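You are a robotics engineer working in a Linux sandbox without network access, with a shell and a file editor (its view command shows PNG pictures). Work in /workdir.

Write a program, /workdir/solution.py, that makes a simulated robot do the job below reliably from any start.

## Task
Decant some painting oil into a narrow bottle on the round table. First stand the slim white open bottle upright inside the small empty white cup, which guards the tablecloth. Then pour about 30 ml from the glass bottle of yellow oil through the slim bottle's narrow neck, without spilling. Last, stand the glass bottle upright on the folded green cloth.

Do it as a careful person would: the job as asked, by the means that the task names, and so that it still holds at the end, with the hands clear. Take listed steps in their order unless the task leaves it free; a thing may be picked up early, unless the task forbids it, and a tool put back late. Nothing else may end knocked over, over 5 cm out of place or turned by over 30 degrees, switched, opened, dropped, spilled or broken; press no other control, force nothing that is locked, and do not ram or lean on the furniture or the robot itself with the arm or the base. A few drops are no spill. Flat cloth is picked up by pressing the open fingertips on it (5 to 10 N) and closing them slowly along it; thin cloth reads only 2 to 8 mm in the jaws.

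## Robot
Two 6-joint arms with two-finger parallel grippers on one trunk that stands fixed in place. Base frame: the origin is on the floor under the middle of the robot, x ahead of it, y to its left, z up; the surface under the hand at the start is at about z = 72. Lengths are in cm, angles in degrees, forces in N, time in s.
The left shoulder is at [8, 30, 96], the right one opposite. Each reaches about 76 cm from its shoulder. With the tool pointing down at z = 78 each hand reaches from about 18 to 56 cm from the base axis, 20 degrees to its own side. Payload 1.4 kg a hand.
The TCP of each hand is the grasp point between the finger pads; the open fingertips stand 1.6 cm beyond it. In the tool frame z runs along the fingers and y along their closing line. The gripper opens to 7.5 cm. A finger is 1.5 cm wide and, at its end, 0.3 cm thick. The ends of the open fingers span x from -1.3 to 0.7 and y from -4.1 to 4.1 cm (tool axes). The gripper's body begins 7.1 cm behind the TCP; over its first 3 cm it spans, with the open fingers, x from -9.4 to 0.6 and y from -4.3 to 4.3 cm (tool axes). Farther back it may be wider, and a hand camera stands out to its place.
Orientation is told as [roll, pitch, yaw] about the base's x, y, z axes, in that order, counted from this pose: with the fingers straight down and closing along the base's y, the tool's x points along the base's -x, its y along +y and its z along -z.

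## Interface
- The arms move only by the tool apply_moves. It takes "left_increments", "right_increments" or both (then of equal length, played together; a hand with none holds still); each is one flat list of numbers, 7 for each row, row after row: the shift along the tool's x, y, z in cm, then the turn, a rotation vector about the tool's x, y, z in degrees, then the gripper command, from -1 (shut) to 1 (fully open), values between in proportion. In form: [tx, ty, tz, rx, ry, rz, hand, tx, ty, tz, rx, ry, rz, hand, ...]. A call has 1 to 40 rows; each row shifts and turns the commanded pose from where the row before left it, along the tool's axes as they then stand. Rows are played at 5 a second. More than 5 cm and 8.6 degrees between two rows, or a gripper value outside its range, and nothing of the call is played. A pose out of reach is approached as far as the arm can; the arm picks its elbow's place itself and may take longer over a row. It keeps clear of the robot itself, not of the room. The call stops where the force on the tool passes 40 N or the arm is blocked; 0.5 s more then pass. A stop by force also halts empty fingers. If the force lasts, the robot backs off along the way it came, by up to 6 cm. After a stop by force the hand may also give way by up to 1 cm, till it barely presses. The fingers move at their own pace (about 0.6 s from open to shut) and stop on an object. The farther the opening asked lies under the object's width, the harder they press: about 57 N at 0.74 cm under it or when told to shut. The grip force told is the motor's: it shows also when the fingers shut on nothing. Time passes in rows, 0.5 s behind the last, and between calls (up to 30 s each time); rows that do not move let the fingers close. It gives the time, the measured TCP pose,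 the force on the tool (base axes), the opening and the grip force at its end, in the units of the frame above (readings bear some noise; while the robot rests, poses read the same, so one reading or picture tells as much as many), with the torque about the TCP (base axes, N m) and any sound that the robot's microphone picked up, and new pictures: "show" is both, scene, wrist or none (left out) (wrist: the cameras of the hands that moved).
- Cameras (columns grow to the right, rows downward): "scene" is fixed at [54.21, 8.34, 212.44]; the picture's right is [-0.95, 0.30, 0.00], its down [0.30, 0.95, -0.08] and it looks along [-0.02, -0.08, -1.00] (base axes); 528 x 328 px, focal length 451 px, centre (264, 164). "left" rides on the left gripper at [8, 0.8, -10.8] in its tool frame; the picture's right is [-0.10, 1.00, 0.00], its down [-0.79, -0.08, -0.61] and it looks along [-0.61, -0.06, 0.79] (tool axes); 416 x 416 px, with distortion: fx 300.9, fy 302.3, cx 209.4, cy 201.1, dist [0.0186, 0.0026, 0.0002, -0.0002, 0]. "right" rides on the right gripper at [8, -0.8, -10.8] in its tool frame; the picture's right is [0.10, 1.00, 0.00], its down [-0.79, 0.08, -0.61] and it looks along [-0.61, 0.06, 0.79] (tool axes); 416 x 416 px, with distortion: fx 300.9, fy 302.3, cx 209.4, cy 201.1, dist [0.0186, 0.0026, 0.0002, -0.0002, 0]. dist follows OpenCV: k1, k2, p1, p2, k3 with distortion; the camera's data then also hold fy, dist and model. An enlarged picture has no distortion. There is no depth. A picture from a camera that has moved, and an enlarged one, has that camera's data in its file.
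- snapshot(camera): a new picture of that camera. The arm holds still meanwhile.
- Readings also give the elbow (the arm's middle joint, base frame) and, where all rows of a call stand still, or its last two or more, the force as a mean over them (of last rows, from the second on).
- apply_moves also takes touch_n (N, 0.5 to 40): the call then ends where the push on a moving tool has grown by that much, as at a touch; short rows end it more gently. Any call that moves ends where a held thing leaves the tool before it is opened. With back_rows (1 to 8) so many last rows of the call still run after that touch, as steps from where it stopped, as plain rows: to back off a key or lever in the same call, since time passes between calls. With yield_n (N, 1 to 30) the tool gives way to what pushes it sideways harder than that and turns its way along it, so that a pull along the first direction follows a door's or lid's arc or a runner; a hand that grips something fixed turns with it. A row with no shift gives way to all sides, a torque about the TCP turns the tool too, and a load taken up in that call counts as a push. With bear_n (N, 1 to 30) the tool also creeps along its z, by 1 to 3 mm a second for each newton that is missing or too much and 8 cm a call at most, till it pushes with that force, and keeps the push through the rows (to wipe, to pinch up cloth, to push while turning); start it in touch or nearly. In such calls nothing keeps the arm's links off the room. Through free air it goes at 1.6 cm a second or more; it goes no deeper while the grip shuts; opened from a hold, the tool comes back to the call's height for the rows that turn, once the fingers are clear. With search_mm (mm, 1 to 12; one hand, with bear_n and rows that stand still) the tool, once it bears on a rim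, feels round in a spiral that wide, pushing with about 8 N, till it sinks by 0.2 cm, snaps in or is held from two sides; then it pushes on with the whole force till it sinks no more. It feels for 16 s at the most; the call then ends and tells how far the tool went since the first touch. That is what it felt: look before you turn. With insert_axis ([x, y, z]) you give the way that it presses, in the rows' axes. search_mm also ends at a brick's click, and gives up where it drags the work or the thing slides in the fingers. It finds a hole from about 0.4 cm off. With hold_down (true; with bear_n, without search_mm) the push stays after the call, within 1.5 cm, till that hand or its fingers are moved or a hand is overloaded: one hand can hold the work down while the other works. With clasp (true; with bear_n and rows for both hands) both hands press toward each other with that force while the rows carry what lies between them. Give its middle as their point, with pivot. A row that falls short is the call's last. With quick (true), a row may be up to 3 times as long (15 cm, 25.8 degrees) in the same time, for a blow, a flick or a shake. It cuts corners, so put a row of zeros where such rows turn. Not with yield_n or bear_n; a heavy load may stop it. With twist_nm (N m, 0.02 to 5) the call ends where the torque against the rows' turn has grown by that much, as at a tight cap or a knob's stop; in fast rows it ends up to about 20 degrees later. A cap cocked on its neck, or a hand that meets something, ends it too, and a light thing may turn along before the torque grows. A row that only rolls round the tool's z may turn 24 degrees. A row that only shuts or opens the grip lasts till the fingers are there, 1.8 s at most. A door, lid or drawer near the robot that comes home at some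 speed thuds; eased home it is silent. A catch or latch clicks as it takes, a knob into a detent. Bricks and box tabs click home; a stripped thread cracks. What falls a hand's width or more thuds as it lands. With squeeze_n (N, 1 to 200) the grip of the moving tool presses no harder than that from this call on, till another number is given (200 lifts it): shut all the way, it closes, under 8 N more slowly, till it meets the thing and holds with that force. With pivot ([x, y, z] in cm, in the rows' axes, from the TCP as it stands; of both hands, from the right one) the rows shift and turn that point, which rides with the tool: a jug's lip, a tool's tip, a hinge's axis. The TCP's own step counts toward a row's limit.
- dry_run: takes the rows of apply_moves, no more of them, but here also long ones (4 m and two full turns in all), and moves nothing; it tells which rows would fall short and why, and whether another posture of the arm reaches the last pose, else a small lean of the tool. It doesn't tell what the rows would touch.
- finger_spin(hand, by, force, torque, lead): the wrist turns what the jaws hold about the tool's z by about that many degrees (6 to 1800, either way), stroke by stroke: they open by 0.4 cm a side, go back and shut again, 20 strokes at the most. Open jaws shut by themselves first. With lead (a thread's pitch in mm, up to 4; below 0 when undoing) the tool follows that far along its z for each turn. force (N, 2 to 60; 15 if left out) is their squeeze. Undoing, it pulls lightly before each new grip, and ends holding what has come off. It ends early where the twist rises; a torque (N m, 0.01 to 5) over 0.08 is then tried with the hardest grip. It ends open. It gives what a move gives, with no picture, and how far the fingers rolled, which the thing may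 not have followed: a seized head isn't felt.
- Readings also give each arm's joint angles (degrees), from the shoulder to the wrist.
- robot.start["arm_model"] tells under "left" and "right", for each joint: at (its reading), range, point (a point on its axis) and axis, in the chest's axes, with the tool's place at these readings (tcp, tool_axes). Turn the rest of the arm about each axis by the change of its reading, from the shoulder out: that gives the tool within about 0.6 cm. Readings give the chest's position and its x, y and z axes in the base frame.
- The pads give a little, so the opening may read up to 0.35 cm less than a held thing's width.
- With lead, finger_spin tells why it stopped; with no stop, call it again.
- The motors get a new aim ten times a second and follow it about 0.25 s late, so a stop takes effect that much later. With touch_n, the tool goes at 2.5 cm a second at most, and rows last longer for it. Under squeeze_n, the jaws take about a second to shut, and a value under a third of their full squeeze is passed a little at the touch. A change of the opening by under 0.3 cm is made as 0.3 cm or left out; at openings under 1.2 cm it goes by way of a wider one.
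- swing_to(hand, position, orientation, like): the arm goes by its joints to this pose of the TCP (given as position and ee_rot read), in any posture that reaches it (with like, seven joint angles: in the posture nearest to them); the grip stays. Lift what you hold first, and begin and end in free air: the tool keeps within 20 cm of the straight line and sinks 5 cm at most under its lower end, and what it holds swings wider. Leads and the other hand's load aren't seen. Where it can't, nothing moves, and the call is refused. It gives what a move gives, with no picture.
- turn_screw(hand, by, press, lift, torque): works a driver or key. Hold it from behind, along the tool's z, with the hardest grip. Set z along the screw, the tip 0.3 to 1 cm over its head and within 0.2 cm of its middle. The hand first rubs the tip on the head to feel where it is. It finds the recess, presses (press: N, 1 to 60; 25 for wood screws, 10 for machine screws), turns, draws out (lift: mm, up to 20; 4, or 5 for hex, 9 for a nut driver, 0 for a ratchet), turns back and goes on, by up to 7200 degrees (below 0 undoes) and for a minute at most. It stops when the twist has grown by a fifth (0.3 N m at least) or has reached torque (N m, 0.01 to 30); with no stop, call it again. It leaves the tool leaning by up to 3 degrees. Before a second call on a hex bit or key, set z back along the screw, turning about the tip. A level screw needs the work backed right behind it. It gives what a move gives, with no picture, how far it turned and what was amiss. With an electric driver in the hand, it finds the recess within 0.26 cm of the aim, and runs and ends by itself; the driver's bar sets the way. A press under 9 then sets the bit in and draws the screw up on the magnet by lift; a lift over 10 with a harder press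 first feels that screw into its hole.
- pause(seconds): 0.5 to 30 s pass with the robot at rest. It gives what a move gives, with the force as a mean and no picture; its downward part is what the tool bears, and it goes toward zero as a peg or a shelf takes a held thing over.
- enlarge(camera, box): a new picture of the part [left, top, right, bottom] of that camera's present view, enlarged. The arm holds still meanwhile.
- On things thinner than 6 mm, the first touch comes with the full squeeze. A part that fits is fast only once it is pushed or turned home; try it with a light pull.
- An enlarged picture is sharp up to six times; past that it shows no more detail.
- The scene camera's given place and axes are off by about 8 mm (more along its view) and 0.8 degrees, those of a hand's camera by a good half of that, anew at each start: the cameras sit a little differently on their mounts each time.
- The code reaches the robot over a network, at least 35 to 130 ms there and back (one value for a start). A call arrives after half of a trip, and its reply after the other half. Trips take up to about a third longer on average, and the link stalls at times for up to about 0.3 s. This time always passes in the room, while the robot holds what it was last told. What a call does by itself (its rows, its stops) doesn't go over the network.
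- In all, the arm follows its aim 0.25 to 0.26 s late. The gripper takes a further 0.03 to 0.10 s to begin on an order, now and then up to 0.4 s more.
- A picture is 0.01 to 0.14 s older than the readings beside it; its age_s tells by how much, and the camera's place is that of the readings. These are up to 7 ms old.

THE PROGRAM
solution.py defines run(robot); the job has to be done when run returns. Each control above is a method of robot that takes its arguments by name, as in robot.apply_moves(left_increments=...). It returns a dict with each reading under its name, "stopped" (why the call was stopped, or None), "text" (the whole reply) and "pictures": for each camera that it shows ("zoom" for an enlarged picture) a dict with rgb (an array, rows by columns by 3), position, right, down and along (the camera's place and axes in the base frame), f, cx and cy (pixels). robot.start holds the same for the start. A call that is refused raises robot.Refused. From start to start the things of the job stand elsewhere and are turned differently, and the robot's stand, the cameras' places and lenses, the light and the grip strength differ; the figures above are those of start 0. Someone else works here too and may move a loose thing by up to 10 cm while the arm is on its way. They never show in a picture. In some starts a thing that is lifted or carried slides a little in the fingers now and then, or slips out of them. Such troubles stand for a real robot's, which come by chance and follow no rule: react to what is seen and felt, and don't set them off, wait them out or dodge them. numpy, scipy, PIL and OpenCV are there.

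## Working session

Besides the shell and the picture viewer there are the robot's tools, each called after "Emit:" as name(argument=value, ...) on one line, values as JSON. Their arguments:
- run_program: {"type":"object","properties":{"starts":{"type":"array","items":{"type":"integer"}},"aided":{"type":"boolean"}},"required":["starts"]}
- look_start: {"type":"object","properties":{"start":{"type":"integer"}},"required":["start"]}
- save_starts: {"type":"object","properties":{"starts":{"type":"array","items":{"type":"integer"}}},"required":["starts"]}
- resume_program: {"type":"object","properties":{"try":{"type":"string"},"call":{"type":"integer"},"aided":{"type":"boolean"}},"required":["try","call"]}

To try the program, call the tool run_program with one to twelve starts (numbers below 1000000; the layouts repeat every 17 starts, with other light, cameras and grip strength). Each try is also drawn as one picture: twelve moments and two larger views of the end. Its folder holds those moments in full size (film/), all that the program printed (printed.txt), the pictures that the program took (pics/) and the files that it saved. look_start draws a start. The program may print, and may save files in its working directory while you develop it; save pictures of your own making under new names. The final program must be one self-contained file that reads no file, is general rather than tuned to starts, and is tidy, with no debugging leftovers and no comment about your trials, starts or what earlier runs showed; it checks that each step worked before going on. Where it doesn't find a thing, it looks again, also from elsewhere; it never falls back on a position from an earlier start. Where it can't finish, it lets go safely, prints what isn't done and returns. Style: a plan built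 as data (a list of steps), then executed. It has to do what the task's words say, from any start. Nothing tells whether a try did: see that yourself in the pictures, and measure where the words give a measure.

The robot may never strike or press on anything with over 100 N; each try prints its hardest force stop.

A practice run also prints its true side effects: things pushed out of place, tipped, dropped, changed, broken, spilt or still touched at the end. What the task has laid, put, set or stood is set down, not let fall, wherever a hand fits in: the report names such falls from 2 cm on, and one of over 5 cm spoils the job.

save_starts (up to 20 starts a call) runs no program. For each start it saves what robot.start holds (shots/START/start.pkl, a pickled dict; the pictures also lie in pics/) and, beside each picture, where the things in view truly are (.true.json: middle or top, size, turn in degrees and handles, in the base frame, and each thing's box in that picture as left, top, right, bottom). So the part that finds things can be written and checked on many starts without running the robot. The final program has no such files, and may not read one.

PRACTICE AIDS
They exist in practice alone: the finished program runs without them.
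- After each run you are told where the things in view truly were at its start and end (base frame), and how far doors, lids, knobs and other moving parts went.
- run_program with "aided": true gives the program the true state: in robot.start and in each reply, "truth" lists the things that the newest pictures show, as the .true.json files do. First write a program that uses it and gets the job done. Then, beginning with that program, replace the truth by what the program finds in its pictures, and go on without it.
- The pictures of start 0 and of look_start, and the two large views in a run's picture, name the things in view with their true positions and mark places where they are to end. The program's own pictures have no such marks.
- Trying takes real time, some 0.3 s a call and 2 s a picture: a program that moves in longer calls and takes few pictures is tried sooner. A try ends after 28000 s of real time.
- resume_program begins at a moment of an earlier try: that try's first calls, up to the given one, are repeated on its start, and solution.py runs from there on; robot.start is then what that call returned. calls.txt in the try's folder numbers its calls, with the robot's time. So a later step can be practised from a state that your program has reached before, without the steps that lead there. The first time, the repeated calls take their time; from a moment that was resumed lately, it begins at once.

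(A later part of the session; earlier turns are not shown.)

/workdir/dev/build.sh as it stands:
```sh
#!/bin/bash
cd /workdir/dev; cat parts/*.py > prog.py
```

```bash
cd /workdir/dev; ./build.sh; wc -l prog.py; sed -n 1,520p prog.py
```

```text
1463 prog.py
"""Stand the slim bottle in the cup, pour 30 ml of oil into it, stand the oil bottle on the cloth.

Lengths are in cm, angles in degrees and volumes in ml; places are in the robot's base frame.
"""
import math
from collections import Counter
from contextlib import suppress
from dataclasses import dataclass
from itertools import product
from typing import Callable, NamedTuple

import cv2
import numpy as np
from scipy import ndimage
from scipy.spatial.distance import cdist

X, Y, UP = np.eye(3)
TABLE = 72.0
DOSE = 30.0


class Trouble(Exception):
    """Something did not go as it should have."""


class OutOfReach(Trouble):
    """The arm has no posture for what is asked."""


# ---------------------------------------------------------------- geometry

def unit(v):
    return v / (np.linalg.norm(v, axis=-1, keepdims=True) + 1e-12)


def sin(angle):
    return math.sin(math.radians(angle))


def cos(angle):
    return math.cos(math.radians(angle))


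def heading(angle):
    return np.array([cos(angle), sin(angle), 0.0])


def bearing(v):
    return math.degrees(math.atan2(v[1], v[0]))


def elevation(v):
    return math.degrees(math.atan2(v[2], math.hypot(v[0], v[1])))


def apart(a, b):
    """Level distance between places."""
    return np.hypot(a[..., 0] - b[0], a[..., 1] - b[1])


def turn(vector):
    return cv2.Rodrigues(np.radians(np.asarray(vector, float)))[0]


def turn_vector(matrix):
    return np.degrees(cv2.Rodrigues(matrix)[0].ravel())


def ramp(value, low, high):
    return np.clip((value - low) / (high - low), 0, 1)


class Pose:
    """A place p with axes R. A thing's pose has its origin at the foot and z along its axis."""

    def __init__(self, p=(0, 0, 0), R=np.eye(3)):
        self.p, self.R = np.asarray(p, float), R

    def __matmul__(self, other):
        if isinstance(other, Pose):
            return Pose(self @ other.p, self.R @ other.R)
        return self.p + other @ self.R.T

    def inverse(self):
        return Pose(-self.p @ self.R, self.R.T)

    def moved(self, shift):
        return Pose(self.p + shift, self.R)

    def turned(self, vector, pivot):
        R = turn(vector)
        return Pose(pivot + R @ (self.p - pivot), R @ self.R)

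    def at(self, height):
        return self.p + height * self.R[:, 2]

    @property
    def tilt(self):
        return math.degrees(math.acos(np.clip(self.R[2, 2], -1, 1)))

    def angle_to(self, other):
        return np.linalg.norm(turn_vector(self.R.T @ other.R))

    def path_to(self, other, stride, swing):
        """Poses on the straight way to another one, at most stride cm and swing degrees apart."""
        shift, vector = other.p - self.p, turn_vector(self.R.T @ other.R)
        n = int(max(np.linalg.norm(shift) / stride, np.linalg.norm(vector) / swing)) + 1
        return [Pose(self.p + shift * k / n, self.R @ turn(vector * k / n)) for k in range(1, n + 1)]


def backed(pose, distance):
    return pose.moved(-distance * pose.R[:, 2])


def hand_axes(yaw, pitch, roll=0.0):
    """Tool axes with the fingers raised by pitch from straight down, toward the heading yaw."""
    return turn(yaw * UP) @ turn(-pitch * Y) @ turn(roll * X) @ np.diag([-1.0, 1.0, -1.0])


# ---------------------------------------------------------------- shapes

class Side(NamedTuple):
    """The two flanks of a cone's section, from radius r0 at height h0 to r1 at h1."""
    r0: float
    h0: float
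    r1: float
    h1: float
    weight: float = 1.0

    def trace(self, eye):
        n = max(2, round((self.h1 - self.h0) / 0.45))
        share = np.tile((np.arange(n) + 0.5) / n, 2)
        r, h = self.r0 + share * (self.r1 - self.r0), self.h0 + share * (self.h1 - self.h0)
        slope = (self.r1 - self.r0) / (self.h1 - self.h0)
        graze = (r + slope * (eye[:, 2:] - h)) / (np.hypot(eye[:, :1], eye[:, 1:2]) + 1e-6)
        angle = np.arctan2(eye[:, 1:2], eye[:, :1]) + np.repeat([1, -1], n) * np.arccos(np.clip(graze, -1, 1))
        radial = np.stack([np.cos(angle), np.sin(angle), 0 * angle], -1)
        points = r[:, None] * radial + h[:, None] * UP
        along = (UP + slope * radial) * (self.h1 - self.h0) / n
        return points, along, radial - slope * UP, self.weight * (np.abs(graze) < 1)


class Ring(NamedTuple):
    """A circle: the 'top' or 'foot' edge of a solid, the 'upper' or 'lower' edge of a band,
    the edge of a 'hole', or a 'flat' circle."""
    r: float
    h: float
    kind: str
    weight: float = 1.0

    def trace(self, eye):
        n = 36
        angle = np.arange(n) * 2 * np.pi / n
        radial = np.stack([np.cos(angle), np.sin(angle), 0 * angle], -1)
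        facing = eye @ radial.T > self.r
        far = np.hypot(eye[:, :1], eye[:, 1:2]) + 1e-6
        rise = np.repeat((eye[:, 2:] - self.h) / far, n, 1)
        seen, outward = {
            "top": (facing != (rise > 0), radial + UP),
            "foot": (facing == (rise > 0), radial - UP),
            "upper": (facing, UP),
            "lower": (facing, -UP),
            "hole": (rise > np.minimum(0.3, far / 70), -radial),
            "flat": (rise > 0, radial),
        }[self.kind]
        along = np.cross(UP, radial) * 2 * np.pi * self.r / n
        spread = np.zeros((len(eye), n, 1))
        return spread + self.r * radial + self.h * UP, spread + along, spread + outward, self.weight * seen


class Crease(NamedTuple):
    """A straight edge, with a direction that leads out of the body."""
    start: tuple
    end: tuple
    outward: tuple

    def trace(self, eye):
        n = 12
        along = np.subtract(self.end, self.start) / n
        spread = np.zeros((len(eye), n, 1))
        points = spread + self.start + (np.arange(n)[:, None] + 0.5) * along
        return points, spread + along, spread + self.outward, np.ones((len(eye), n))


class Shape(NamedTuple):
    """Edges, and the profile (radius, height) of the body that may lie before or behind them."""
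    edges: tuple
    profile: tuple = ()

    def outline(self, eye):
        """For eyes in the thing's own frame: points on the edges, their outward normals square
        to the line of sight, and the visible length of edge that each point stands for."""
        traces = []
        for edge in self.edges:
            points, along, outward, weight = edge.trace(eye)
            across = np.cross(unit(points - eye[:, None]), along)
            normals = unit(across) * np.sign(np.sum(across * outward, -1, keepdims=True))
            length = weight * np.linalg.norm(across, axis=-1)
            if self.profile and getattr(edge, "kind", "") != "hole":
                length = length * self._misses_body(eye[:, None], points + 0.1 * normals - eye[:, None])
            traces.append((points, normals, length))
        return (np.concatenate(part, 1) for part in zip(*traces))

    def _misses_body(self, eye, rays):
        radii, heights = zip(*self.profile)
        nearest = -np.sum(eye[..., :2] * rays[..., :2], -1) / (np.sum(rays[..., :2] ** 2, -1) + 1e-9)
        clear = True
        for share in [nearest] + [(h - eye[..., 2]) / (rays[..., 2] + 1e-9) for h in heights]:
            x, y, h = np.moveaxis(eye + share[..., None] * rays, -1, 0)
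            clear = clear & (np.hypot(x, y) > np.interp(h.round(4), heights, radii, left=-1, right=-1))
        return clear


class Cue(NamedTuple):
    """A colour map is high at depths inside a shape's outline and lower, by full, at beyond outside it."""
    colour: str
    shape: Shape
    depths: tuple
    beyond: float = None
    full: float = 1.0


# ---------------------------------------------------------------- the things

@dataclass(frozen=True, eq=False)
class Thing:
    """A round thing: cues to search it by, the score that counts as found, and a shape to measure it by."""
    name: str
    radius: float
    height: float
    cues: tuple
    enough: float
    shape: Shape = None
    colours: tuple = ("light",)
    mass: float = 0.0
    squeeze: float = 0.0
    grip_height: float = 0.0


SLIM_HEIGHT, OIL_HEIGHT, COLLAR_HEIGHT = 15.0, 14.3, 12.1
CUP_FLOOR, CUP_PLAY = 0.4, 1.3      # the floor's height, and the room around the slim bottle's foot on it
SLIM_PROFILE = ((1.42, 0.05), (1.47, 7.5), (1.47, 10.0), (1.47, 12.0), (1.06, 13.0), (1.06, SLIM_HEIGHT))
SLIM_HOLE = (Ring(0.93, SLIM_HEIGHT, "hole"),)
SLIM_UPPER = (Side(1.5, 7.5, 1.48, 12.0), Ring(1.47, 12.0, "top"), Side(1.47, 12.0, 1.06, 13.0),
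              Side(1.06, 13.0, 1.06, SLIM_HEIGHT), Ring(1.06, SLIM_HEIGHT, "top"))
SLIM_WHOLE = (Ring(1.42, 0.05, "foot"), Side(1.48, 0.2, 1.5, 7.5)) + SLIM_UPPER
SLIM_TOP = Shape((Side(1.06, 14.0, 1.06, SLIM_HEIGHT), Ring(1.06, SLIM_HEIGHT, "top")), SLIM_PROFILE[-2:])
SLIM_FLANKS = Shape((Side(1.48, 0.5, 1.5, 8.0),))
CUP_SHAPE = Shape((Ring(2.85, 0.05, "foot"), Side(2.9, 0.2, 3.65, 7.0), Ring(3.65, 7.0, "top")),
                  ((2.85, 0.05), (3.65, 7.0)))
RIM_SHAPE = Shape((Side(3.38, 4.5, 3.65, 7.0), Ring(3.65, 7.0, "top")), ((1.8, 0.0), (1.8, 20.0)))
COLLAR_EDGE = (Ring(1.48, 11.82, "foot"), Ring(1.48, 12.35, "top", 0.5))
COLLAR_BAND = (Ring(1.48, 11.82, "lower"), Ring(1.24, 12.45, "upper"))
COLLAR_FLANK = Shape((Ring(1.48, 11.82, "lower"), Side(1.48, 11.82, 1.48, 12.35), Ring(1.24, 12.45, "upper", 0.5)))
LABEL = (Ring(2.9, 1.6, "lower", 0.4), Side(2.9, 1.6, 2.9, 7.4, 0.4), Ring(2.9, 7.4, "upper", 0.4))
OIL_BODY = Shape((Ring(2.75, 0.4, "foot"), Side(2.85, 0.4, 2.85, 7.6), Ring(2.8, 7.6, "top")),
                 ((2.75, 0.4), (2.8, 7.6)))

SLIM = Thing("slim bottle", 1.5, SLIM_HEIGHT,
             (Cue("white", Shape(SLIM_WHOLE, SLIM_PROFILE), (0.5,), 0.6),
              Cue("light", Shape(SLIM_HOLE), (0.15,), 0.6, 0.06)),
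             0.5, Shape(SLIM_WHOLE + SLIM_HOLE, SLIM_PROFILE), ("light", "warm"),
             mass=0.02, squeeze=20, grip_height=10.2)
NECK = Thing("slim bottle's neck", 1.5, SLIM_HEIGHT,
             (Cue("white", Shape(SLIM_UPPER, SLIM_PROFILE), (0.4,), 0.4),
              Cue("light", Shape(SLIM_HOLE), (0.08,), 0.3, 0.1)),
             0.2, Shape(SLIM_UPPER + SLIM_HOLE, SLIM_PROFILE), ("light", "warm"))
MOUTH = Thing("slim bottle's mouth", 1.5, SLIM_HEIGHT,
              (Cue("solid", SLIM_TOP, (0.3,), 0.3), Cue("light", Shape(SLIM_HOLE), (0.08,), 0.3, 0.1)),
              1.0, NECK.shape, NECK.colours)
TIP = Thing("slim bottle's top edge", 1.5, SLIM_HEIGHT,
            (Cue("dark", SLIM_TOP._replace(edges=SLIM_TOP.edges[1:]), (0.1,), 0.1, 0.1),), 0.5)
CUP = Thing("cup", 3.7, 7.0, (Cue("white", CUP_SHAPE, (0.4, 0.8, 2.0), 0.6),), 0.5, CUP_SHAPE)
RIM = Thing("cup's rim", 3.7, 7.0, (Cue("white", RIM_SHAPE, (0.15,), 0.4),), 0.8, RIM_SHAPE)
OIL = Thing("oil bottle", 2.9, OIL_HEIGHT,
            (Cue("solid", OIL_BODY, (0.6,), 0.7),
             Cue("oil", Shape((Ring(2.0, 7.5, "top"), Ring(2.0, 7.5, "foot"))), (0.0,), None, 0.5),
             Cue("light", Shape(COLLAR_EDGE), (0.12,), 0.4, 0.2)),
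            0.3, Shape(COLLAR_EDGE + COLLAR_BAND[1:] + LABEL), mass=0.32, squeeze=200, grip_height=7.1)
COLLAR = Thing("oil bottle's collar", 2.9, OIL_HEIGHT,
               (Cue("plain", Shape(COLLAR_BAND), (0.12,), 0.0),), 0.6, Shape(COLLAR_EDGE + COLLAR_BAND[1:]))
BAND = Thing("oil bottle's collar", 2.9, OIL_HEIGHT,
             (Cue("grey", Shape(COLLAR_BAND), (0.1, 0.25)), Cue("matte", COLLAR_FLANK, (0.07,), 0.07, 0.25)),
             0.8, COLLAR_FLANK, ("matte",))
CLOTH = Thing("green cloth", 11.0, 2.1,
              (Cue("green", Shape(tuple(Ring(r, 2.1, "flat") for r in (4, 7, 8))), (0.0,)),), 0.45)
CYLINDERS = {SLIM: ((1.5, SLIM_HEIGHT),), CUP: ((3.7, 7.0),), OIL: ((2.9, 10.8), (1.5, OIL_HEIGHT)), CLOTH: ()}
FINGER_EDGES = Shape(tuple(edge for s in (1, -1) for edge in (
    Crease((0.7, 4.09 * s, 0.0), (0.7, 5.25 * s, -3.5), (0, s, 0)),
    Crease((-1.3, 3.75 * s, 0.6), (-4.7, 4.09 * s, -2.0), (0, -s, 0)))))
FINGERS = Thing("hand's fingers", 0.0, 0.0,
                (Cue("dark", FINGER_EDGES, (0.12,), 0.12, 0.1),), 0.5, FINGER_EDGES, ("dark",))


# ---------------------------------------------------------------- pictures

class Sighting(NamedTuple):
    """seen is the pose as the camera has it; place is the foot's position with the camera's lean
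    taken out; quality is the share of the outline that lies on edges."""
    seen: Pose
    place: np.ndarray
    quality: float


class View:
    """A picture with its camera and the colour maps that things are told by."""

    def __init__(self, picture, correction=Pose()):
        self.eye = correction @ np.array(picture["position"], float)
        self.axes = np.array([picture["right"], picture["down"], picture["along"]], float) @ correction.R.T
        self.focal = np.array([picture["f"], picture.get("fy", picture["f"])])
        self.centre = np.array([picture["cx"], picture["cy"]]) - 0.5
        self.bulge = picture.get("dist", (0.0,))[0]
        rgb = cv2.GaussianBlur(np.asarray(picture["rgb"], np.float32), (0, 0), 0.7) + 6
        r, g, b = cv2.split(rgb)
        self.size = np.array(r.shape[::-1])
        low, high = np.minimum(np.minimum(r, g), b), np.maximum(np.maximum(r, g), b)
        cyan = (g + b - 2 * r) / (g + b + 2 * r)
        tablecloth = (cyan > 0.17) & (b > g)
        tint, shade = ((np.median(cyan[tablecloth]), np.median(r[tablecloth])) if tablecloth.mean() > 0.02
                       else (0.3, 60.0))
        solid = 1 - ramp(cyan / tint, 0.4, 0.7)
        white = ramp(low / shade, 1.05, 1.55) * ramp(low / high, 0.55, 0.7) * solid
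        light = np.sqrt(low / 255)
        rough = ndimage.gaussian_gradient_magnitude(light, 1.0)
        disc = cv2.getStructuringElement(cv2.MORPH_ELLIPSE, (9, 9))
        matte = cv2.morphologyEx(light * (1 - 0.5 * ramp(high, 225, 245)), cv2.MORPH_OPEN, disc)
        self.maps = {
            "light": light,
            "red": np.sqrt(r / 255),
            "matte": matte,
            "grey": ramp(low / high, 0.65, 0.8) * ramp(matte, 0.5, 0.62),
            "dark": 1 - np.sqrt(high / 255),
            "solid": solid,
            "white": white,
            "plain": ramp(low / high, 0.65, 0.8) * ramp(low, 60, 90) * (1 - ramp(rough, 0.004, 0.02)),
            "oil": ramp((g - b) / (g + b), -0.06, 0.02) * (1 - white) * solid,
            "warm": 0.5 * (r - b) / (r + b + 20),
            "green": ramp((g - np.maximum(r, b)) / g, 0.1, 0.22) - (1 - solid) * (b > g),
        }

    def project(self, points):
        local = (points - self.eye) @ self.axes.T
        xy = local[..., :2] / np.maximum(local[..., 2:], 0.1)
        return self.centre + self.focal * xy * (1 + self.bulge * np.sum(xy * xy, -1, keepdims=True))

    def frame(self, point, half):
        """The box of pixels that shows half cm around a place."""
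        size = round(2 * half * self.focal[0] / np.linalg.norm(point - self.eye))
        corner = np.clip(np.round(self.project(point) - size / 2), 0, self.size - size)
        return [int(v) for v in (*corner, *(corner + size))]

    def sample(self, image, points):
        """The image's values at these places; nan outside the picture."""
        uv = self.project(points)
        return ndimage.map_coordinates(image, [uv[..., 1], uv[..., 0]], order=1, cval=np.nan)

    def match(self, thing, feet, R=np.eye(3)):
        """How well (0 to 1) the thing would explain the picture with its foot at each of these places."""
        cell = np.linalg.norm(self.eye - feet.mean(0)) / 25
        eyes, index = np.unique(np.round((self.eye - feet) @ R / cell), axis=0, return_inverse=True)
        scores = np.ones(len(feet))
        for cue in thing.cues:
            live = scores >= 0.3 * scores.max()
            outline = tuple(cue.shape.outline(cell * eyes))
            points, normals, length = (part[:, outline[2].any(0)][index[live]] for part in outline)
            points, normals = feet[live, None] + points @ R.T, normals @ R.T
            value = np.mean([self.sample(self.maps[cue.colour], points - d * normals) for d in cue.depths], 0)
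            if cue.beyond is not None:
                value -= self.sample(self.maps[cue.colour], points + cue.beyond * normals)
            whole, shown = length.sum(1), np.sum(length * np.isfinite(value), 1)
            mean = np.nansum(length * np.clip(value / cue.full, -0.5, 1), 1) / np.maximum(shown, 0.7 * whole + 1)
            scores[live] *= np.where(whole > 0, np.maximum(mean, 0.1), cue is not thing.cues[0])
            scores[~live] = 0
        return scores

    def locate(self, thing, expected, pivot, spread, *axes):
        """Measure a thing from where it is expected and from the best matches on a grid around there."""
        shifts = grid(np.zeros(3), *axes)
        scores = self.match(thing, expected.p + shifts, expected.R)
        top, reach = scores.max(), 1.5 * max(step for _, _, step in axes)
        across = np.cross(shifts, unit(expected.at(10) - self.eye))
        best = self.fit(thing.shape, expected, pivot, spread, reach, 0.0, thing.colours)
        merit = best.quality - 0.05
        for handicap in (0.0, 0.05, 0.1, 0.1):
            k = scores.argmax()
            if scores[k] > 0.7 * top and merit < 0.97 - handicap:
                found = self.fit(thing.shape, expected, pivot, spread, reach, shifts[k], thing.colours)
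                if found.quality - handicap > merit:
                    best, merit = found, found.quality - handicap
                scores[np.linalg.norm(across - across[k], axis=1) < reach] = 0
        if best.quality < (0.55 if top > 0.3 * thing.enough else 0.8):
            raise Trouble(f"the {thing.name} is not where it was expected")
        return best

    def fit(self, shape, expected, pivot, spread, reach, shift=0.0, colours=("light",)):
        """Pull an outline onto the picture's edges. The pose may shift from the expected one
        and lean about pivot; spread holds the likely size of each (x, y, z, lean)."""
        axis = np.concatenate([np.zeros(3), expected.R[:, 2]])
        prior = np.diag(np.array([*spread, spread[3], spread[3]], float) ** -2) + 1e4 * np.outer(axis, axis)
        state = np.concatenate([np.zeros(3) + shift, np.zeros(3)])
        pixel = np.linalg.norm(expected.at(10) - self.eye) / self.focal[0]
        fine = max(0.06, 1.5 * pixel)
        for span in np.geomspace(max(reach, 2 * fine), 2 * fine, 6):
            pose = expected.moved(state[:3]).turned(state[3:], pivot)
            points, normals, length = (a[0] for a in shape.outline((pose.inverse() @ self.eye)[None]))
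            points, normals = pose @ points, normals @ pose.R.T
            images = [cv2.GaussianBlur(self.maps[colour], (0, 0), max(0.5, span / pixel / 10)) for colour in colours]
            gaps, strength = self._nearest_edges(images, points, normals, span)
            shown = np.sum(length * np.isfinite(gaps))
            gaps = np.nan_to_num(gaps)
            slopes = np.hstack([normals, np.radians(np.cross(points - pivot, normals))])
            change = np.zeros(6)
            for _ in range(6):
                agree = 1 / (1 + ((gaps - slopes @ change) / (0.3 * span)) ** 2) ** 2
                weighted = slopes.T * length * strength * agree / (0.5 * fine) ** 2
                change = np.linalg.solve(weighted @ slopes + prior, weighted @ gaps - prior @ state)
            state += change
        close = np.abs(gaps - slopes @ change) < fine
        quality = np.sum(length * strength * close) / max(shown, 0.4 * length.sum(), 1e-6)
        return Sighting(expected.moved(state[:3]).turned(state[3:], pivot), expected.p + state[:3], quality)

    def _nearest_edges(self, images, points, normals, span):
        """Along each normal: how far off one of the images falls most steeply, and how clearly (0 to 1)."""
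        steps = np.linspace(-1.25, 1.25, 31) * span
        values = np.array([self.sample(image, points[:, None] + steps[:, None] * normals[:, None]) for image in images])
        fall = np.nan_to_num(values[..., :-4] - values[..., 4:])
        contrast, fall = np.abs(fall).max(0), np.maximum(fall, -0.35 * fall).max(0)
        steps, rows = steps[2:-2], np.arange(len(points))
        peak = (fall[:, 1:-1] >= fall[:, :-2]) & (fall[:, 1:-1] > fall[:, 2:])
        merit = peak * np.sqrt(fall[:, 1:-1]) * np.exp(-0.5 * (steps[1:-1] / (0.8 * span)) ** 2)
        k = merit.argmax(1) + 1
        before, top, after = fall[rows, k - 1], fall[rows, k], fall[rows, k + 1]
        nudge = np.clip(0.5 * (after - before) / (2 * top - before - after + 1e-9), -0.5, 0.5)
        gaps = np.where(np.isfinite(values[0]).all(1), steps[k] + nudge * (steps[1] - steps[0]), np.nan)
        return gaps, ramp(contrast[rows, k], 0.008, 0.04) * (merit.max(1) > 0) * np.isfinite(gaps)


def grid(centre, *axes):
    """Places around centre; each axis is (direction, half width, step)."""
    places = np.array(centre, float)[None]
    for direction, half, step in axes:
        n = round(half / step)
        places = (places[:, None] + np.arange(-n, n + 1)[:, None] * step * direction).reshape(-1, 3)
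    return places


def box(half, half_up, step):
    """The axes of a grid that lies square to the table."""
    return (X, half, step), (Y, half, step), (UP, half_up, step)


# ---------------------------------------------------------------- the arms

OPEN, SHUT = 1.0, -1.0
CAMERA_SLANT = 37.7     # the hand camera looks this far across the fingers' direction


def hand_spheres(half_opening):
    """Rows of x, y, z and radius in the tool frame that cover the gripper and its camera."""
    finger = ((-0.3, 0.2, 1, 0.9), (-1.2, 0.6, -1.3, 1.4), (-0.8, 1.3, -4.5, 1.7), (-4, 1, -3.5, 1.6),
              (-8.2, 1.4, -6, 1.7), (-4.5, 1.4, -6, 1.7), (-0.8, 1.4, -6, 1.7))
    return np.array([(x, s * (half_opening + y), z, r) for x, y, z, r in finger for s in (1, -1)]
                    + [(x, y, -8, 1.7) for x, y in product((-0.9, -4.5, -8), (-2.9, 0, 2.9))]
                    + [(-4.9, 0, -11, 3.1), (-4.9, 0, -14.5, 3.1), (1, 0, -12.5, 1), (4.5, 0, -12.5, 1),
                       (9.2, 0, -12.4, 2)])


class Link:
    """Passes calls on to the robot and keeps its newest readings."""

    def __init__(self, robot):
        self.robot, self.readings = robot, dict(robot.start)

    def call(self, control, **arguments):
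        reply = getattr(self.robot, control)(**arguments)
        self.readings.update(reply)
        return reply


class Arm:
    """An arm with its hand camera. Its moves allow for the joints' give and friction."""

    LOW = np.array([-140, -88, 2, -88, -88, -118.0])
    HIGH = np.array([140, 118, 175, 88, 88, 118.0])
    STIFFNESS = np.array([80, 80, 80, 10, 10, 10.0])                # N m per radian
    FRICTION = np.array([0.17, 0.65, 0.42, 0.43, 0.23, 0.22])       # as the lag that it causes
    FRICTION_PER_KG = np.array([0.45, 1.6, 0.5, 1.7, 0.25, 0.1])

    def __init__(self, link, side):
        self.link, self.side = link, side
        model, chest = link.readings["arm_model"][side], link.readings["chest position"]
        points, last_axis = np.add(model["point"], chest), np.array(model["axis"][6])
        wrist = points[6] + last_axis * ((points[5] - points[6]) @ last_axis)
        links = np.array([points[3] - points[1], points[4] - points[3], wrist - points[4]])
        self.base = np.array([points[0, 0], points[0, 1], points[1, 2]])
        self.offset = apart(points[0], points[1])
        self.lengths = np.linalg.norm(links, axis=1)
        self.crook = 90 - elevation(links[1]) - model["at"][1] - model["at"][3]
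        self.wrist = np.array(model["tool_axes"]) @ (wrist - chest - model["tcp"])
        self.bend = Pose()                  # from the tool as read to the tool as its camera finds it
        self.mount = Pose()                 # how far the camera sits off its given place
        self.trim = np.zeros((2, 6))        # learnt corrections for joints that turn back, and forth
        self.grip, self.held, self.grasp, self.mass, self.width = OPEN, None, None, 0.0, 0.0
        self.command, self.aim = self.reading, self.joints(self.reading)
        picture = link.readings["pictures"][side]
        with suppress(Trouble):
            fingers = View(picture).locate(FINGERS, self.pose, self.pose.p, (0.8, 0.8, 0.8, 0.3), *box(1.6, 1.6, 0.2))
            self.mount = Pose((self.pose.p - fingers.place) @ self.pose.R)
        self.lens = self.mount @ (self.pose.inverse() @ np.array(picture["position"]))

    @property
    def reading(self):
        roll, pitch, yaw = self.link.readings[f"{self.side}_ee_rot"]
        return Pose(self.link.readings[f"{self.side}_position"], hand_axes(yaw, -pitch, roll))

    @property
    def opening(self):
        return self.link.readings[f"{self.side}_opening"]
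```

```bash
cd /workdir/dev; sed -n 520,1000p prog.py
```

```text
    @property
    def pose(self):
        return self.reading @ self.bend

    @property
    def load(self):
        """The pose of what the hand holds."""
        return self.pose @ self.grasp

    @property
    def slid(self):
        """Whether the fingers have slid up to the held bottle's shoulder."""
        if not self.held:
            return False
        return self.opening < self.width - 0.16 or self.grasp.inverse().p[2] > self.held.grip_height + 1.4

    def chain(self, q):
        """The places of the shoulder, the elbow and the two wrist joints, and the tool's pose as read."""
        out = heading(q[0])
        across = np.array([-out[1], out[0], 0.0])
        slopes = np.radians(np.cumsum(q[1:4]) + [0, self.crook, 0])[:, None]
        links = np.sin(slopes) * out + np.cos(slopes) * UP
        points = np.cumsum([self.base + self.offset * out, *(self.lengths[:, None] * links)], 0)
        x = np.cos(slopes[2]) * out - np.sin(slopes[2]) * UP
        R = np.stack([x, across, links[2]], 1) @ turn(-q[4] * X) @ turn(q[5] * UP)
        return points, Pose(points[3] - R @ self.wrist, R)

    def pose_at(self, q):
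        return self.chain(q)[1] @ self.bend

    def joints(self, pose):
        """The joint angles for a pose; for one out of reach, the elbow's falls below its range."""
        pose = pose @ self.bend.inverse()
        wrist = pose @ self.wrist - self.base
        out = heading(bearing(wrist))
        x, y, z = np.array([out, [-out[1], out[0], 0.0], UP]) @ pose.R
        slope = math.degrees(math.atan2(x[2], z[2])) % 360
        upper, fore, hand = self.lengths
        far, high = wrist @ out - self.offset - hand * sin(slope), wrist[2] - hand * cos(slope)
        stretch = (far ** 2 + high ** 2 - upper ** 2 - fore ** 2) / (2 * upper * fore)
        fold = math.degrees(math.acos(np.clip(stretch, -1, 1)))
        shoulder = math.degrees(math.atan2(far, high) - math.atan2(fore * sin(fold), upper + fore * cos(fold)))
        elbow = fold - self.crook if fold > 0 else -20
        return np.array([bearing(wrist), shoulder, elbow, slope - shoulder - elbow,
                         math.degrees(math.asin(np.clip(y[2], -1, 1))), math.degrees(math.atan2(y[0], y[1]))])

    def slack(self, q):
        """How far, as an angle, the joints are from their limits and the elbow from straight."""
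        return min((q - self.LOW).min(), (self.HIGH - q).min(), 0.5 * (q[2] + self.crook - 12))

    def spheres(self, q):
        """Rows of x, y, z and radius that cover the arm and what it holds."""
        points, pose = self.chain(q)
        pose = pose @ self.bend
        hand = hand_spheres(self.opening / 2)
        limbs = [points[i] + (points[i + 1] - points[i]) * k / 4 for i in (0, 1) for k in range(1, 5)] + [points[3]]
        rows = [np.column_stack([pose @ hand[:, :3], hand[:, 3]]), [(*p, 4.0) for p in limbs]]
        if self.held:
            r, load = self.held.radius, pose @ self.grasp
            rows.append([(*load.at(h), r) for h in np.linspace(r / 2, self.held.height - r, 7)])
        return np.vstack(rows)

    def aiming(self, eye, target, dip, aside=0.0):
        """The pose that puts the camera at eye, with the target dip degrees below its axis and aside of it."""
        way = target - eye
        swerve = math.degrees(math.asin(min(0.9, max(-0.9, sin(aside) / cos(elevation(way))))))
        slope = elevation([apart(target, eye) * cos(swerve), 0, way[2]])
        R = hand_axes(bearing(way) + swerve, slope + dip + 90 - CAMERA_SLANT)
        return Pose(eye - R @ self.lens, R)

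    def holding(self, foot):
        """The nearest pose that has the held thing upright with its foot at this place."""
        pose = self.pose_at(self.aim)
        load = pose @ self.grasp
        return pose.turned(np.degrees(np.cross(load.R[:, 2], UP)), load.p).moved(foot - load.p)

    def view(self, frame=None):
        """A new picture from the hand's camera, or of a part of it enlarged."""
        if frame is None:
            picture = self.link.call("snapshot", camera=self.side)["pictures"][self.side]
        else:
            picture = self.link.call("enlarge", camera=self.side, box=frame)["pictures"]["zoom"]
        return View(picture, self.pose @ self.mount @ self.reading.inverse())

    def level_by(self, upright):
        """Take the lean that the camera finds in an upright thing to be the hand's own."""
        self.bend = Pose(R=self.reading.R.T @ upright.R.T @ self.pose.R)

    def line(self, goal, stride=1.2, swing=3.0, learn=True):
        self.follow([self.joints(pose) for pose in self.pose_at(self.aim).path_to(goal, stride, swing)], learn)

    def follow(self, path, learn=True):
        """Pass through these joint angles, leading each joint by what sag and friction take from it."""
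        if min(map(self.slack, path)) < min(-3, self.slack(self.aim) - 1):
            raise Trouble(f"the {self.side} hand's way is out of reach")
        for part in np.array_split(np.array(path), math.ceil(len(path) / 32)):
            last, way, commands = self.joints(self.pose), np.zeros(6), []
            for q in part:
                moving = np.abs(q - last) > 0.05
                way, last = np.where(moving, np.sign(q - last), way), np.where(moving, q, last)
                commands.append(self._lead(q, way))
            self.aim = part[-1]
            self._play(commands + [commands[-1], self._lead(self.aim)])
        if learn:
            miss = np.clip(self.aim - self.joints(self.pose), -1, 1) * (way != 0)
            self.trim = np.clip(self.trim + miss * np.where([way < 0, way > 0], 0.6, 0.3), -2.5, 2.5)

    def back_off(self):
        """Leave what is between the fingers, upward and back as far as the arm can."""
        start = self.pose_at(self.aim)
        for back, up in ((3, 8), (6, 5), (10, 0), (0, 8), (3, 3), (5, 0)):
            goal = backed(start, back).moved(up * UP)
            if self.slack(self.joints(goal)) > 0:
                self.line(goal)
                return

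    def close_on(self, thing, pose):
        self.grip = SHUT
        self._play([self.command] * 7, squeeze_n=thing.squeeze)
        if abs(self.opening - 2 * thing.radius) > 0.5:
            raise Trouble(f"the fingers missed the {thing.name}")
        self.held, self.mass, self.width = thing, thing.mass, self.opening
        self.hold_at(pose)

    def hold_at(self, pose):
        """Note where the held thing is, its x axis turned toward the hand."""
        grasp = self.pose.inverse() @ pose
        axis = unit(grasp.R[:, 2] * [1, 0, 1])
        toward = unit(axis * axis[2] - UP)
        self.grasp = Pose(grasp.at(10) - 10 * axis, np.stack([toward, np.cross(axis, toward), axis], 1))

    def lower(self, drop):
        """Go down by about drop, and on in small steps until the held thing rests on something."""
        start = self.pose_at(self.aim)
        self.line(start.moved((1.2 - drop) * UP), 0.8)
        for beyond in np.arange(-0.8, 4.5, 0.4):
            before = self.pose.p[2]
            self.line(start.moved(-(drop + beyond) * UP), 0.2, learn=False)
            height = self.pose.p[2]
            if height - self.pose_at(self.aim).p[2] > 0.7 and before - height < 0.15:
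                self.mass = 0.0
                self.follow([self.joints(start.moved((height - start.p[2]) * UP))] * 3, learn=False)
                return
        raise Trouble(f"the {self.held.name} did not come to rest")

    def release(self):
        self.grip, self.held, self.mass = OPEN, None, 0.0
        self._play([self.command] * 5)

    def _sag(self, q):
        """The angles by which the joints give under the load."""
        if not self.mass:
            return np.zeros(6)
        centre = self.bend @ self.grasp.at(0.4 * self.held.height)
        rise = [(self.chain(q + d)[1] @ centre - self.chain(q - d)[1] @ centre)[2] for d in np.eye(6) / 2]
        return np.degrees(9.81 * self.mass * np.degrees(rise) / 100 / self.STIFFNESS)

    def _lead(self, q, way=None):
        """The command that brings the joints to q, each turning back (-1) or forth (1). With no way it is
        one that just holds them there, friction helping the loaded ones, so the arm does not count as blocked."""
        friction, sag, trim = self.FRICTION + self.mass * self.FRICTION_PER_KG, self._sag(q), self.trim
        if way is None:
            way, trim = -np.clip(sag / 2.2, -1, 1), np.sort(trim, 0)
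        q = q + sag + way * friction + ((1 - way) * trim[0] + (1 + way) * trim[1]) / 2
        return self.chain(np.clip(q, self.LOW + 0.3, self.HIGH - 0.3))[1]

    def _play(self, commands, **options):
        rows = []
        for command in commands:
            for pose in self.command.path_to(command, 4.8, 8.3):
                step, self.command = self.command.inverse() @ pose, pose
                rows.append([*step.p, *turn_vector(step.R), self.grip])
        for first in range(0, len(rows), 40):
            increments = [float(value) for row in rows[first:first + 40] for value in row]
            reply = self.link.call("apply_moves", **{f"{self.side}_increments": increments}, show="none", **options)
            trouble = reply["stopped"] or ""
            if self.held and (self.opening < 0.7 * self.held.radius or "left the tool" in trouble):
                trouble, self.held, self.mass = f"the {self.held.name} slipped out", None, 0.0
            if trouble:
                self.aim = self.joints(self.pose)
                if reply["stopped"]:
                    self.command = self.chain(self.aim + 0.7 * self._sag(self.aim))[1]
                raise Trouble(trouble)


# ---------------------------------------------------------------- the table: finding things and ways

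class Table:
    """Knows where things stand, and moves the arms among them."""

    CENTRE = np.array([55.0, 2.0, TABLE])

    def __init__(self, robot):
        self.link = Link(robot)
        self.arms = self.left, self.right = Arm(self.link, "left"), Arm(self.link, "right")
        self.places = {}
        self.spots = {}             # where the scene camera last had each thing
        self.misses = {}            # from such a spot to where a hand found the thing
        self.offset = np.zeros(3)   # the one of these that the places go by
        self.marks = {}             # how well each thing matched when it was first found
        self.views = {}             # the overview in which each thing was last found
        self.doubts = []            # places where a close look did not confirm a thing
        self.unsure = set()
        self.nested = False         # the slim bottle is in the cup
        self.overview = View(robot.start["pictures"]["scene"])

    def note(self, thing, place):
        if thing is CUP and self.nested:
            self.places[SLIM] = self.places[SLIM] + place - self.places[CUP]
        self.places[thing] = place
        self.unsure.discard(thing)

    def loose(self):
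        """The things that stand on the table by themselves."""
        away = [arm.held for arm in self.arms] + [SLIM] * self.nested
        return [thing for thing in (OIL, CUP, SLIM, CLOTH) if thing not in away]

    def missing(self):
        return [thing for thing in self.loose() if thing not in self.places or thing in self.unsure]

    def survey(self):
        """Search the whole table for the missing things, from one view after another."""
        feet = grid(self.CENTRE, (X, 27, 0.5), (Y, 38, 0.5))
        for view, offset in self._overviews():
            for thing in self.missing():
                score, place = self._search(view, thing, feet, offset)
                if score > thing.enough:
                    self._spot(thing, place, view)
                    self.marks.setdefault(thing, score)
            if not self.missing():
                return
        raise Trouble(f"the {self.missing()[0].name} is not to be seen")

    def watch(self):
        """Follow things that have been moved, as far as the scene camera shows them."""
        view = self.scene()
        for thing in self.loose():
            feet = grid([*(self.places[thing] - self.offset)[:2], TABLE], (X, 12, 0.5), (Y, 12, 0.5))
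            score, place = self._search(view, thing, feet, self.offset)
            if score > max(thing.enough, 0.85 * self.marks[thing]):
                self._spot(thing, place, view)

    def anchor(self, thing):
        """A hand has measured this thing from close by: learn from it how far the scene camera is off."""
        miss = (self.places[thing] - self.spots[thing]) * [1, 1, 0]
        if np.linalg.norm(miss) < 4.5:
            self.misses[thing] = miss
            self.go_by(miss, thing)

    def go_by(self, offset, measured=None):
        for thing in set(self.loose()) - {measured}:
            self.note(thing, self.places[thing] + offset - self.offset)
        self.offset = offset

    def shifted(self, thing, place):
        """A hand has brought a thing to a new place."""
        self.places[thing], self.spots[thing] = place, place - self.offset

    def _spot(self, thing, place, view):
        self.note(thing, place)
        self.spots[thing], self.views[thing] = place - self.offset, view

    def scene(self):
        return View(self.link.call("snapshot", camera="scene")["pictures"]["scene"])

    def _search(self, view, thing, feet, offset):
        """The best match among these places, those that a close look has not confirmed counting less."""
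        scores, places, trust = view.match(thing, feet), feet + offset, np.ones(len(feet))
        for other in set(self.loose()) - set(self.missing()) - {thing}:
            if CLOTH not in (thing, other):
                scores[apart(places, self.places[other]) < 4.0] = 0
        for doubted, place in self.doubts:
            if doubted is thing and thing in self.unsure:
                trust[apart(places, place) < 4.5] *= 0.85
        best = np.argmax(scores + (scores > thing.enough) * trust * 10 * scores)
        return scores[best], places[best]

    def _overviews(self):
        yield self.scene(), self.offset
        free = [arm for arm in self.arms if not arm.held]
        for arm in free:
            self.park(arm)
        yield self.scene(), self.offset
        for arm in free:
            self.take_viewpoint(arm, self.CENTRE, 48, 50, dip=8)
            view = arm.view()
            self.park(arm)
            yield view, np.zeros(3)

    def free_spots(self, place):
        """Pairs of a penalty and a spot of bare tablecloth near a place."""
        for spot in grid([*place[:2], TABLE], (X, 9, 3), (Y, 9, 3)):
            patch = grid(spot - self.offset, (X, 4, 0.5), (Y, 4, 0.5))
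            covered = np.mean(self.overview.sample(self.overview.maps["solid"], patch))
            if covered < 0.05 and apart(spot, self.places[CLOTH]) > 15:
                yield 0.2 + apart(spot, place) / 15, spot

    def sight(self, arm, thing, half, half_up=2.5, lean=3.0, view=None):
        """Measure a standing thing with a hand's camera, in a box around where it is thought to be."""
        view, expected = view or arm.view(), Pose(self.places[thing])
        spread, axes = (half, half, min(0.8, 1.5 * half_up), lean), box(half, half_up, min(0.5, half / 6))
        try:
            sighting = view.locate(thing, expected, arm.pose.p, spread, *axes)
        except Trouble:
            self.doubts.append((thing, expected.p))
            self.unsure.add(thing)
            raise
        self.note(thing, sighting.place)
        self.anchor(thing)
        return sighting

    def inspect(self, arm, thing, distance=31, rise=35, dip=10):
        """Take a close look at a thing, following it if it is moved."""
        for _ in range(4):
            before = self.places[thing]
            self.take_viewpoint(arm, before + 0.55 * thing.height * UP, distance, rise, dip, subject=(thing,))
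            self.watch()
            expected = self.places[thing]
            if apart(expected, before) > 4.5:
                continue
            view = arm.view()
            try:
                sighting = self.sight(arm, thing, 4.5, view=view)
            except Trouble:
                sighting = self.sight(arm, thing, 13, view=view)
            if apart(sighting.place, expected) < 5:
                arm.level_by(sighting.seen)
                return
        raise Trouble(f"the {thing.name} does not stay in place")

    def room(self, arm, spheres, spare=()):
        """The least distance from these spheres to the table, the things not spared and the other arm."""
        centres, radii = spheres[:, :3], spheres[:, 3]
        gaps = [centres[:, 2] - TABLE]
        for thing, place in self.places.items():
            for radius, height in () if thing in spare else CYLINDERS[thing]:
                out, over = apart(centres, place) - radius, centres[:, 2] - TABLE - height
                gaps.append(np.where(out > 0, np.hypot(out, np.maximum(over, 0)), np.maximum(out, over)))
        other = self.left if arm is self.right else self.right
        body = other.spheres(other.aim)
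        gaps.append((cdist(centres, body[:, :3]) - body[:, 3]).min(1) - 1.5)
        return (np.min(gaps, 0) - radii).min()

    def hidden(self, arm, eye, target, width, subject):
        """How far anything but the subject reaches into a line of sight of this half width."""
        line = [(*(target + share * (eye - target)), width) for share in np.linspace(0.3, 0.8, 5)]
        return max(0.0, -self.room(arm, np.array(line), subject))

    def choose(self, arm, options, purpose, spare=()):
        """Of options (penalty, poses, result), the result whose poses leave the arm most slack and room."""
        ranked = []
        for penalty, poses, result in options:
            joints = [arm.joints(pose) for pose in poses]
            slack = min(map(arm.slack, joints))
            if slack > 0:
                ranked.append((min(slack, 12) / 12 - penalty, joints, result))
        best, choice = -math.inf, None
        for worth, joints, result in sorted(ranked, key=lambda entry: -entry[0]):
            if worth > best:
                room = min(self.room(arm, arm.spheres(q), spare) for q in joints)
                worth -= 2 * max(0, 1 - room / 3) + 2 * max(0, 1 - room / 1.5)
                if room > 0.2 and worth > best:
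                    best, choice = worth, result
        if choice is None:
            raise OutOfReach(f"the {arm.side} hand cannot get into place to {purpose}")
        return choice

    def take_viewpoint(self, arm, target, distance, rise, dip, subject=()):
        """Bring a camera to look at target from about this distance and angle above it, past what the hand holds."""
        def options():
            home = bearing(arm.base - target)
            for swerve, farther, higher in product(range(-40, 41, 10), (0, 4, -3, 8, 14), (0, 10, 20, -7)):
                way = cos(rise + higher) * heading(home + swerve) + sin(rise + higher) * UP
                hidden = self.hidden(arm, target + 28 * way, target, 4.0, subject)
                for aside in (-21, 21) if arm.held else (0,):
                    pose = arm.aiming(target + (distance + farther) * way, target, dip, aside)
                    yield abs(swerve + aside) / 200 + abs(farther) / 25 + abs(higher) / 40 + hidden / 3, [pose], pose

        self.travel(arm, self.choose(arm, options(), "look"))

    def park(self, arm):
        self.travel(arm, Pose(arm.base * [0, 1.1, 0] + [31, 0, TABLE + 27], hand_axes(0, 0)))

    def travel(self, arm, goal):
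        """Go to a pose by the way, direct or raised or drawn in, that keeps best clear of everything."""
        def detours(pose):
            inward = heading(bearing(arm.base - pose.p))
            shifts = (7 * UP, 14 * UP, 10 * inward, 9 * inward + 9 * UP, -10 * pose.R[:, 2])
            joints = [arm.joints(pose.moved(shift)) for shift in shifts]
            return [[]] + [[q] for q in joints if arm.slack(q) > 0]

        def rooms(route):
            return np.array([self.room(arm, arm.spheres(q)) for q in joint_path(route, 4.0)])

        def spills(route):
            steepest = max(50, arm.load.tilt, (goal @ arm.grasp).tilt) + 3
            return any((arm.pose_at(q) @ arm.grasp).tilt > steepest for q in joint_path(route, 4.0))

        def cost(route):
            if arm.held is OIL and spills(route):
                return math.inf
            return np.sum(np.maximum(5 - rooms(route), 0) ** 3 + 0.5)

        end = arm.joints(goal)
        if np.abs(end - arm.aim).max() < 0.5:
            return
        ways = product(detours(arm.pose_at(arm.aim)), detours(goal))
        routes = [[arm.aim, *first, *last, end] for first, last in ways]
        route = routes[0] if cost(routes[0]) < 30 else min(routes, key=cost)
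        gaps = rooms(route)
        if cost(route) == math.inf or gaps.min() < min(0, gaps[0], gaps[-1]) - 0.3:
            raise Trouble(f"the {arm.side} hand finds no free way")
        path = joint_path(route, 2.0 if arm.held else 3.5, eased=True)
        arm.follow(path)
        if np.linalg.norm(arm.pose.p - goal.p) > 2.2:
            arm.follow(path[::-1], learn=False)
            raise Trouble(f"the {arm.side} hand is held up on its way")


def joint_path(route, step, eased=False):
    """Joint angles along a route, about step degrees apart; eased, it starts and ends slowly."""
    marks = np.cumsum([0] + [np.max(np.abs(b - a) * [1, 1, 1, 0.7, 0.7, 0.5]) for a, b in zip(route, route[1:])])
    shares = np.linspace(0, 1, int(marks[-1] / step * (1.4 if eased else 1)) + 3)
    if eased:
        shares = (1 - np.cos(np.pi * shares)) / 2
    return np.transpose([np.interp(shares * marks[-1], marks, joint) for joint in np.transpose(route)])


# ---------------------------------------------------------------- pouring

BORE_HEIGHTS = np.arange(0.375, OIL_HEIGHT, 0.05)
BORE_RADII = np.interp(BORE_HEIGHTS, (8.55, 10.02, 11.87), (2.74, 2.47, 1.14))


def volume_below(tilt, level):
    """The oil in the tilted bottle when its surface lies level cm above the collar's middle."""
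    depth = np.clip((level - (BORE_HEIGHTS - COLLAR_HEIGHT) * cos(tilt)) / sin(tilt) / BORE_RADII, -1, 1)
    return 0.05 * np.sum(BORE_RADII ** 2 * (np.pi - np.arccos(depth) + depth * np.sqrt(1 - depth ** 2)))


def brim(tilt):
    """The level at which oil reaches the lip."""
    return (OIL_HEIGHT - COLLAR_HEIGHT) * cos(tilt) - BORE_RADII[-1] * sin(tilt)


def tilt_for(volume, head):
    """The tilt at which this much oil stands head cm above the lip."""
    tilts = np.arange(110, 30, -2.0)
    return float(np.interp(volume, [volume_below(t, brim(t) + head) for t in tilts], tilts))


def lip_of(bottle):
    axis = bottle.R[:, 2]
    return bottle.at(OIL_HEIGHT) + 1.2 * unit(axis * axis[2] - UP)


class Pour:
    """The oil bottle over the slim one. The pouring hand's camera keeps the lip over the mouth;
    the other hand's camera reads the oil's level on the bottle's shoulder."""

    GAP, SHORT = 1.35, 0.45                 # the lip's place: above the mouth, and short of its middle
    DROOP, HOVER = 0.7, 2.6                 # the loaded hand lies lower than it reads; it arrives this high
    REACH = 70.0                            # the farthest that the mouth should be from the shoulder
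    STILL, TRICKLE, STREAM = -0.15, 0.3, 0.95       # heights of the oil above the lip

    def __init__(self, table, arm, watcher):
        self.table, self.arm, self.watcher = table, arm, watcher
        height = table.origins[OIL][2] + CUP_FLOOR + SLIM_HEIGHT + self.DROOP
        self.mouth = np.array([*table.places[SLIM][:2], height])
        self.course, self.twist, self.first_tilt = table.choose(arm, self._stances(), "pour", spare=(SLIM,))
        self.tilt, self.rise = self.first_tilt, self.HOVER
        self.overview = self.collar_offset = self.full = None
        self.poured = 0.0

    def _stances(self):
        for course, twist, first in product(range(110, 200, 5), range(-5, 36, 5), (52, 58, 64)):
            poses = [self._hand_pose(course, twist, *stage) for stage in ((first, self.HOVER), (70, 2), (90, 0))]
            yield abs(twist - 5) / 80 + abs(course - 150) / 150 + (first - 52) / 40, poses, (course, twist, first)

    def _hand_pose(self, course, twist, tilt, rise):
```

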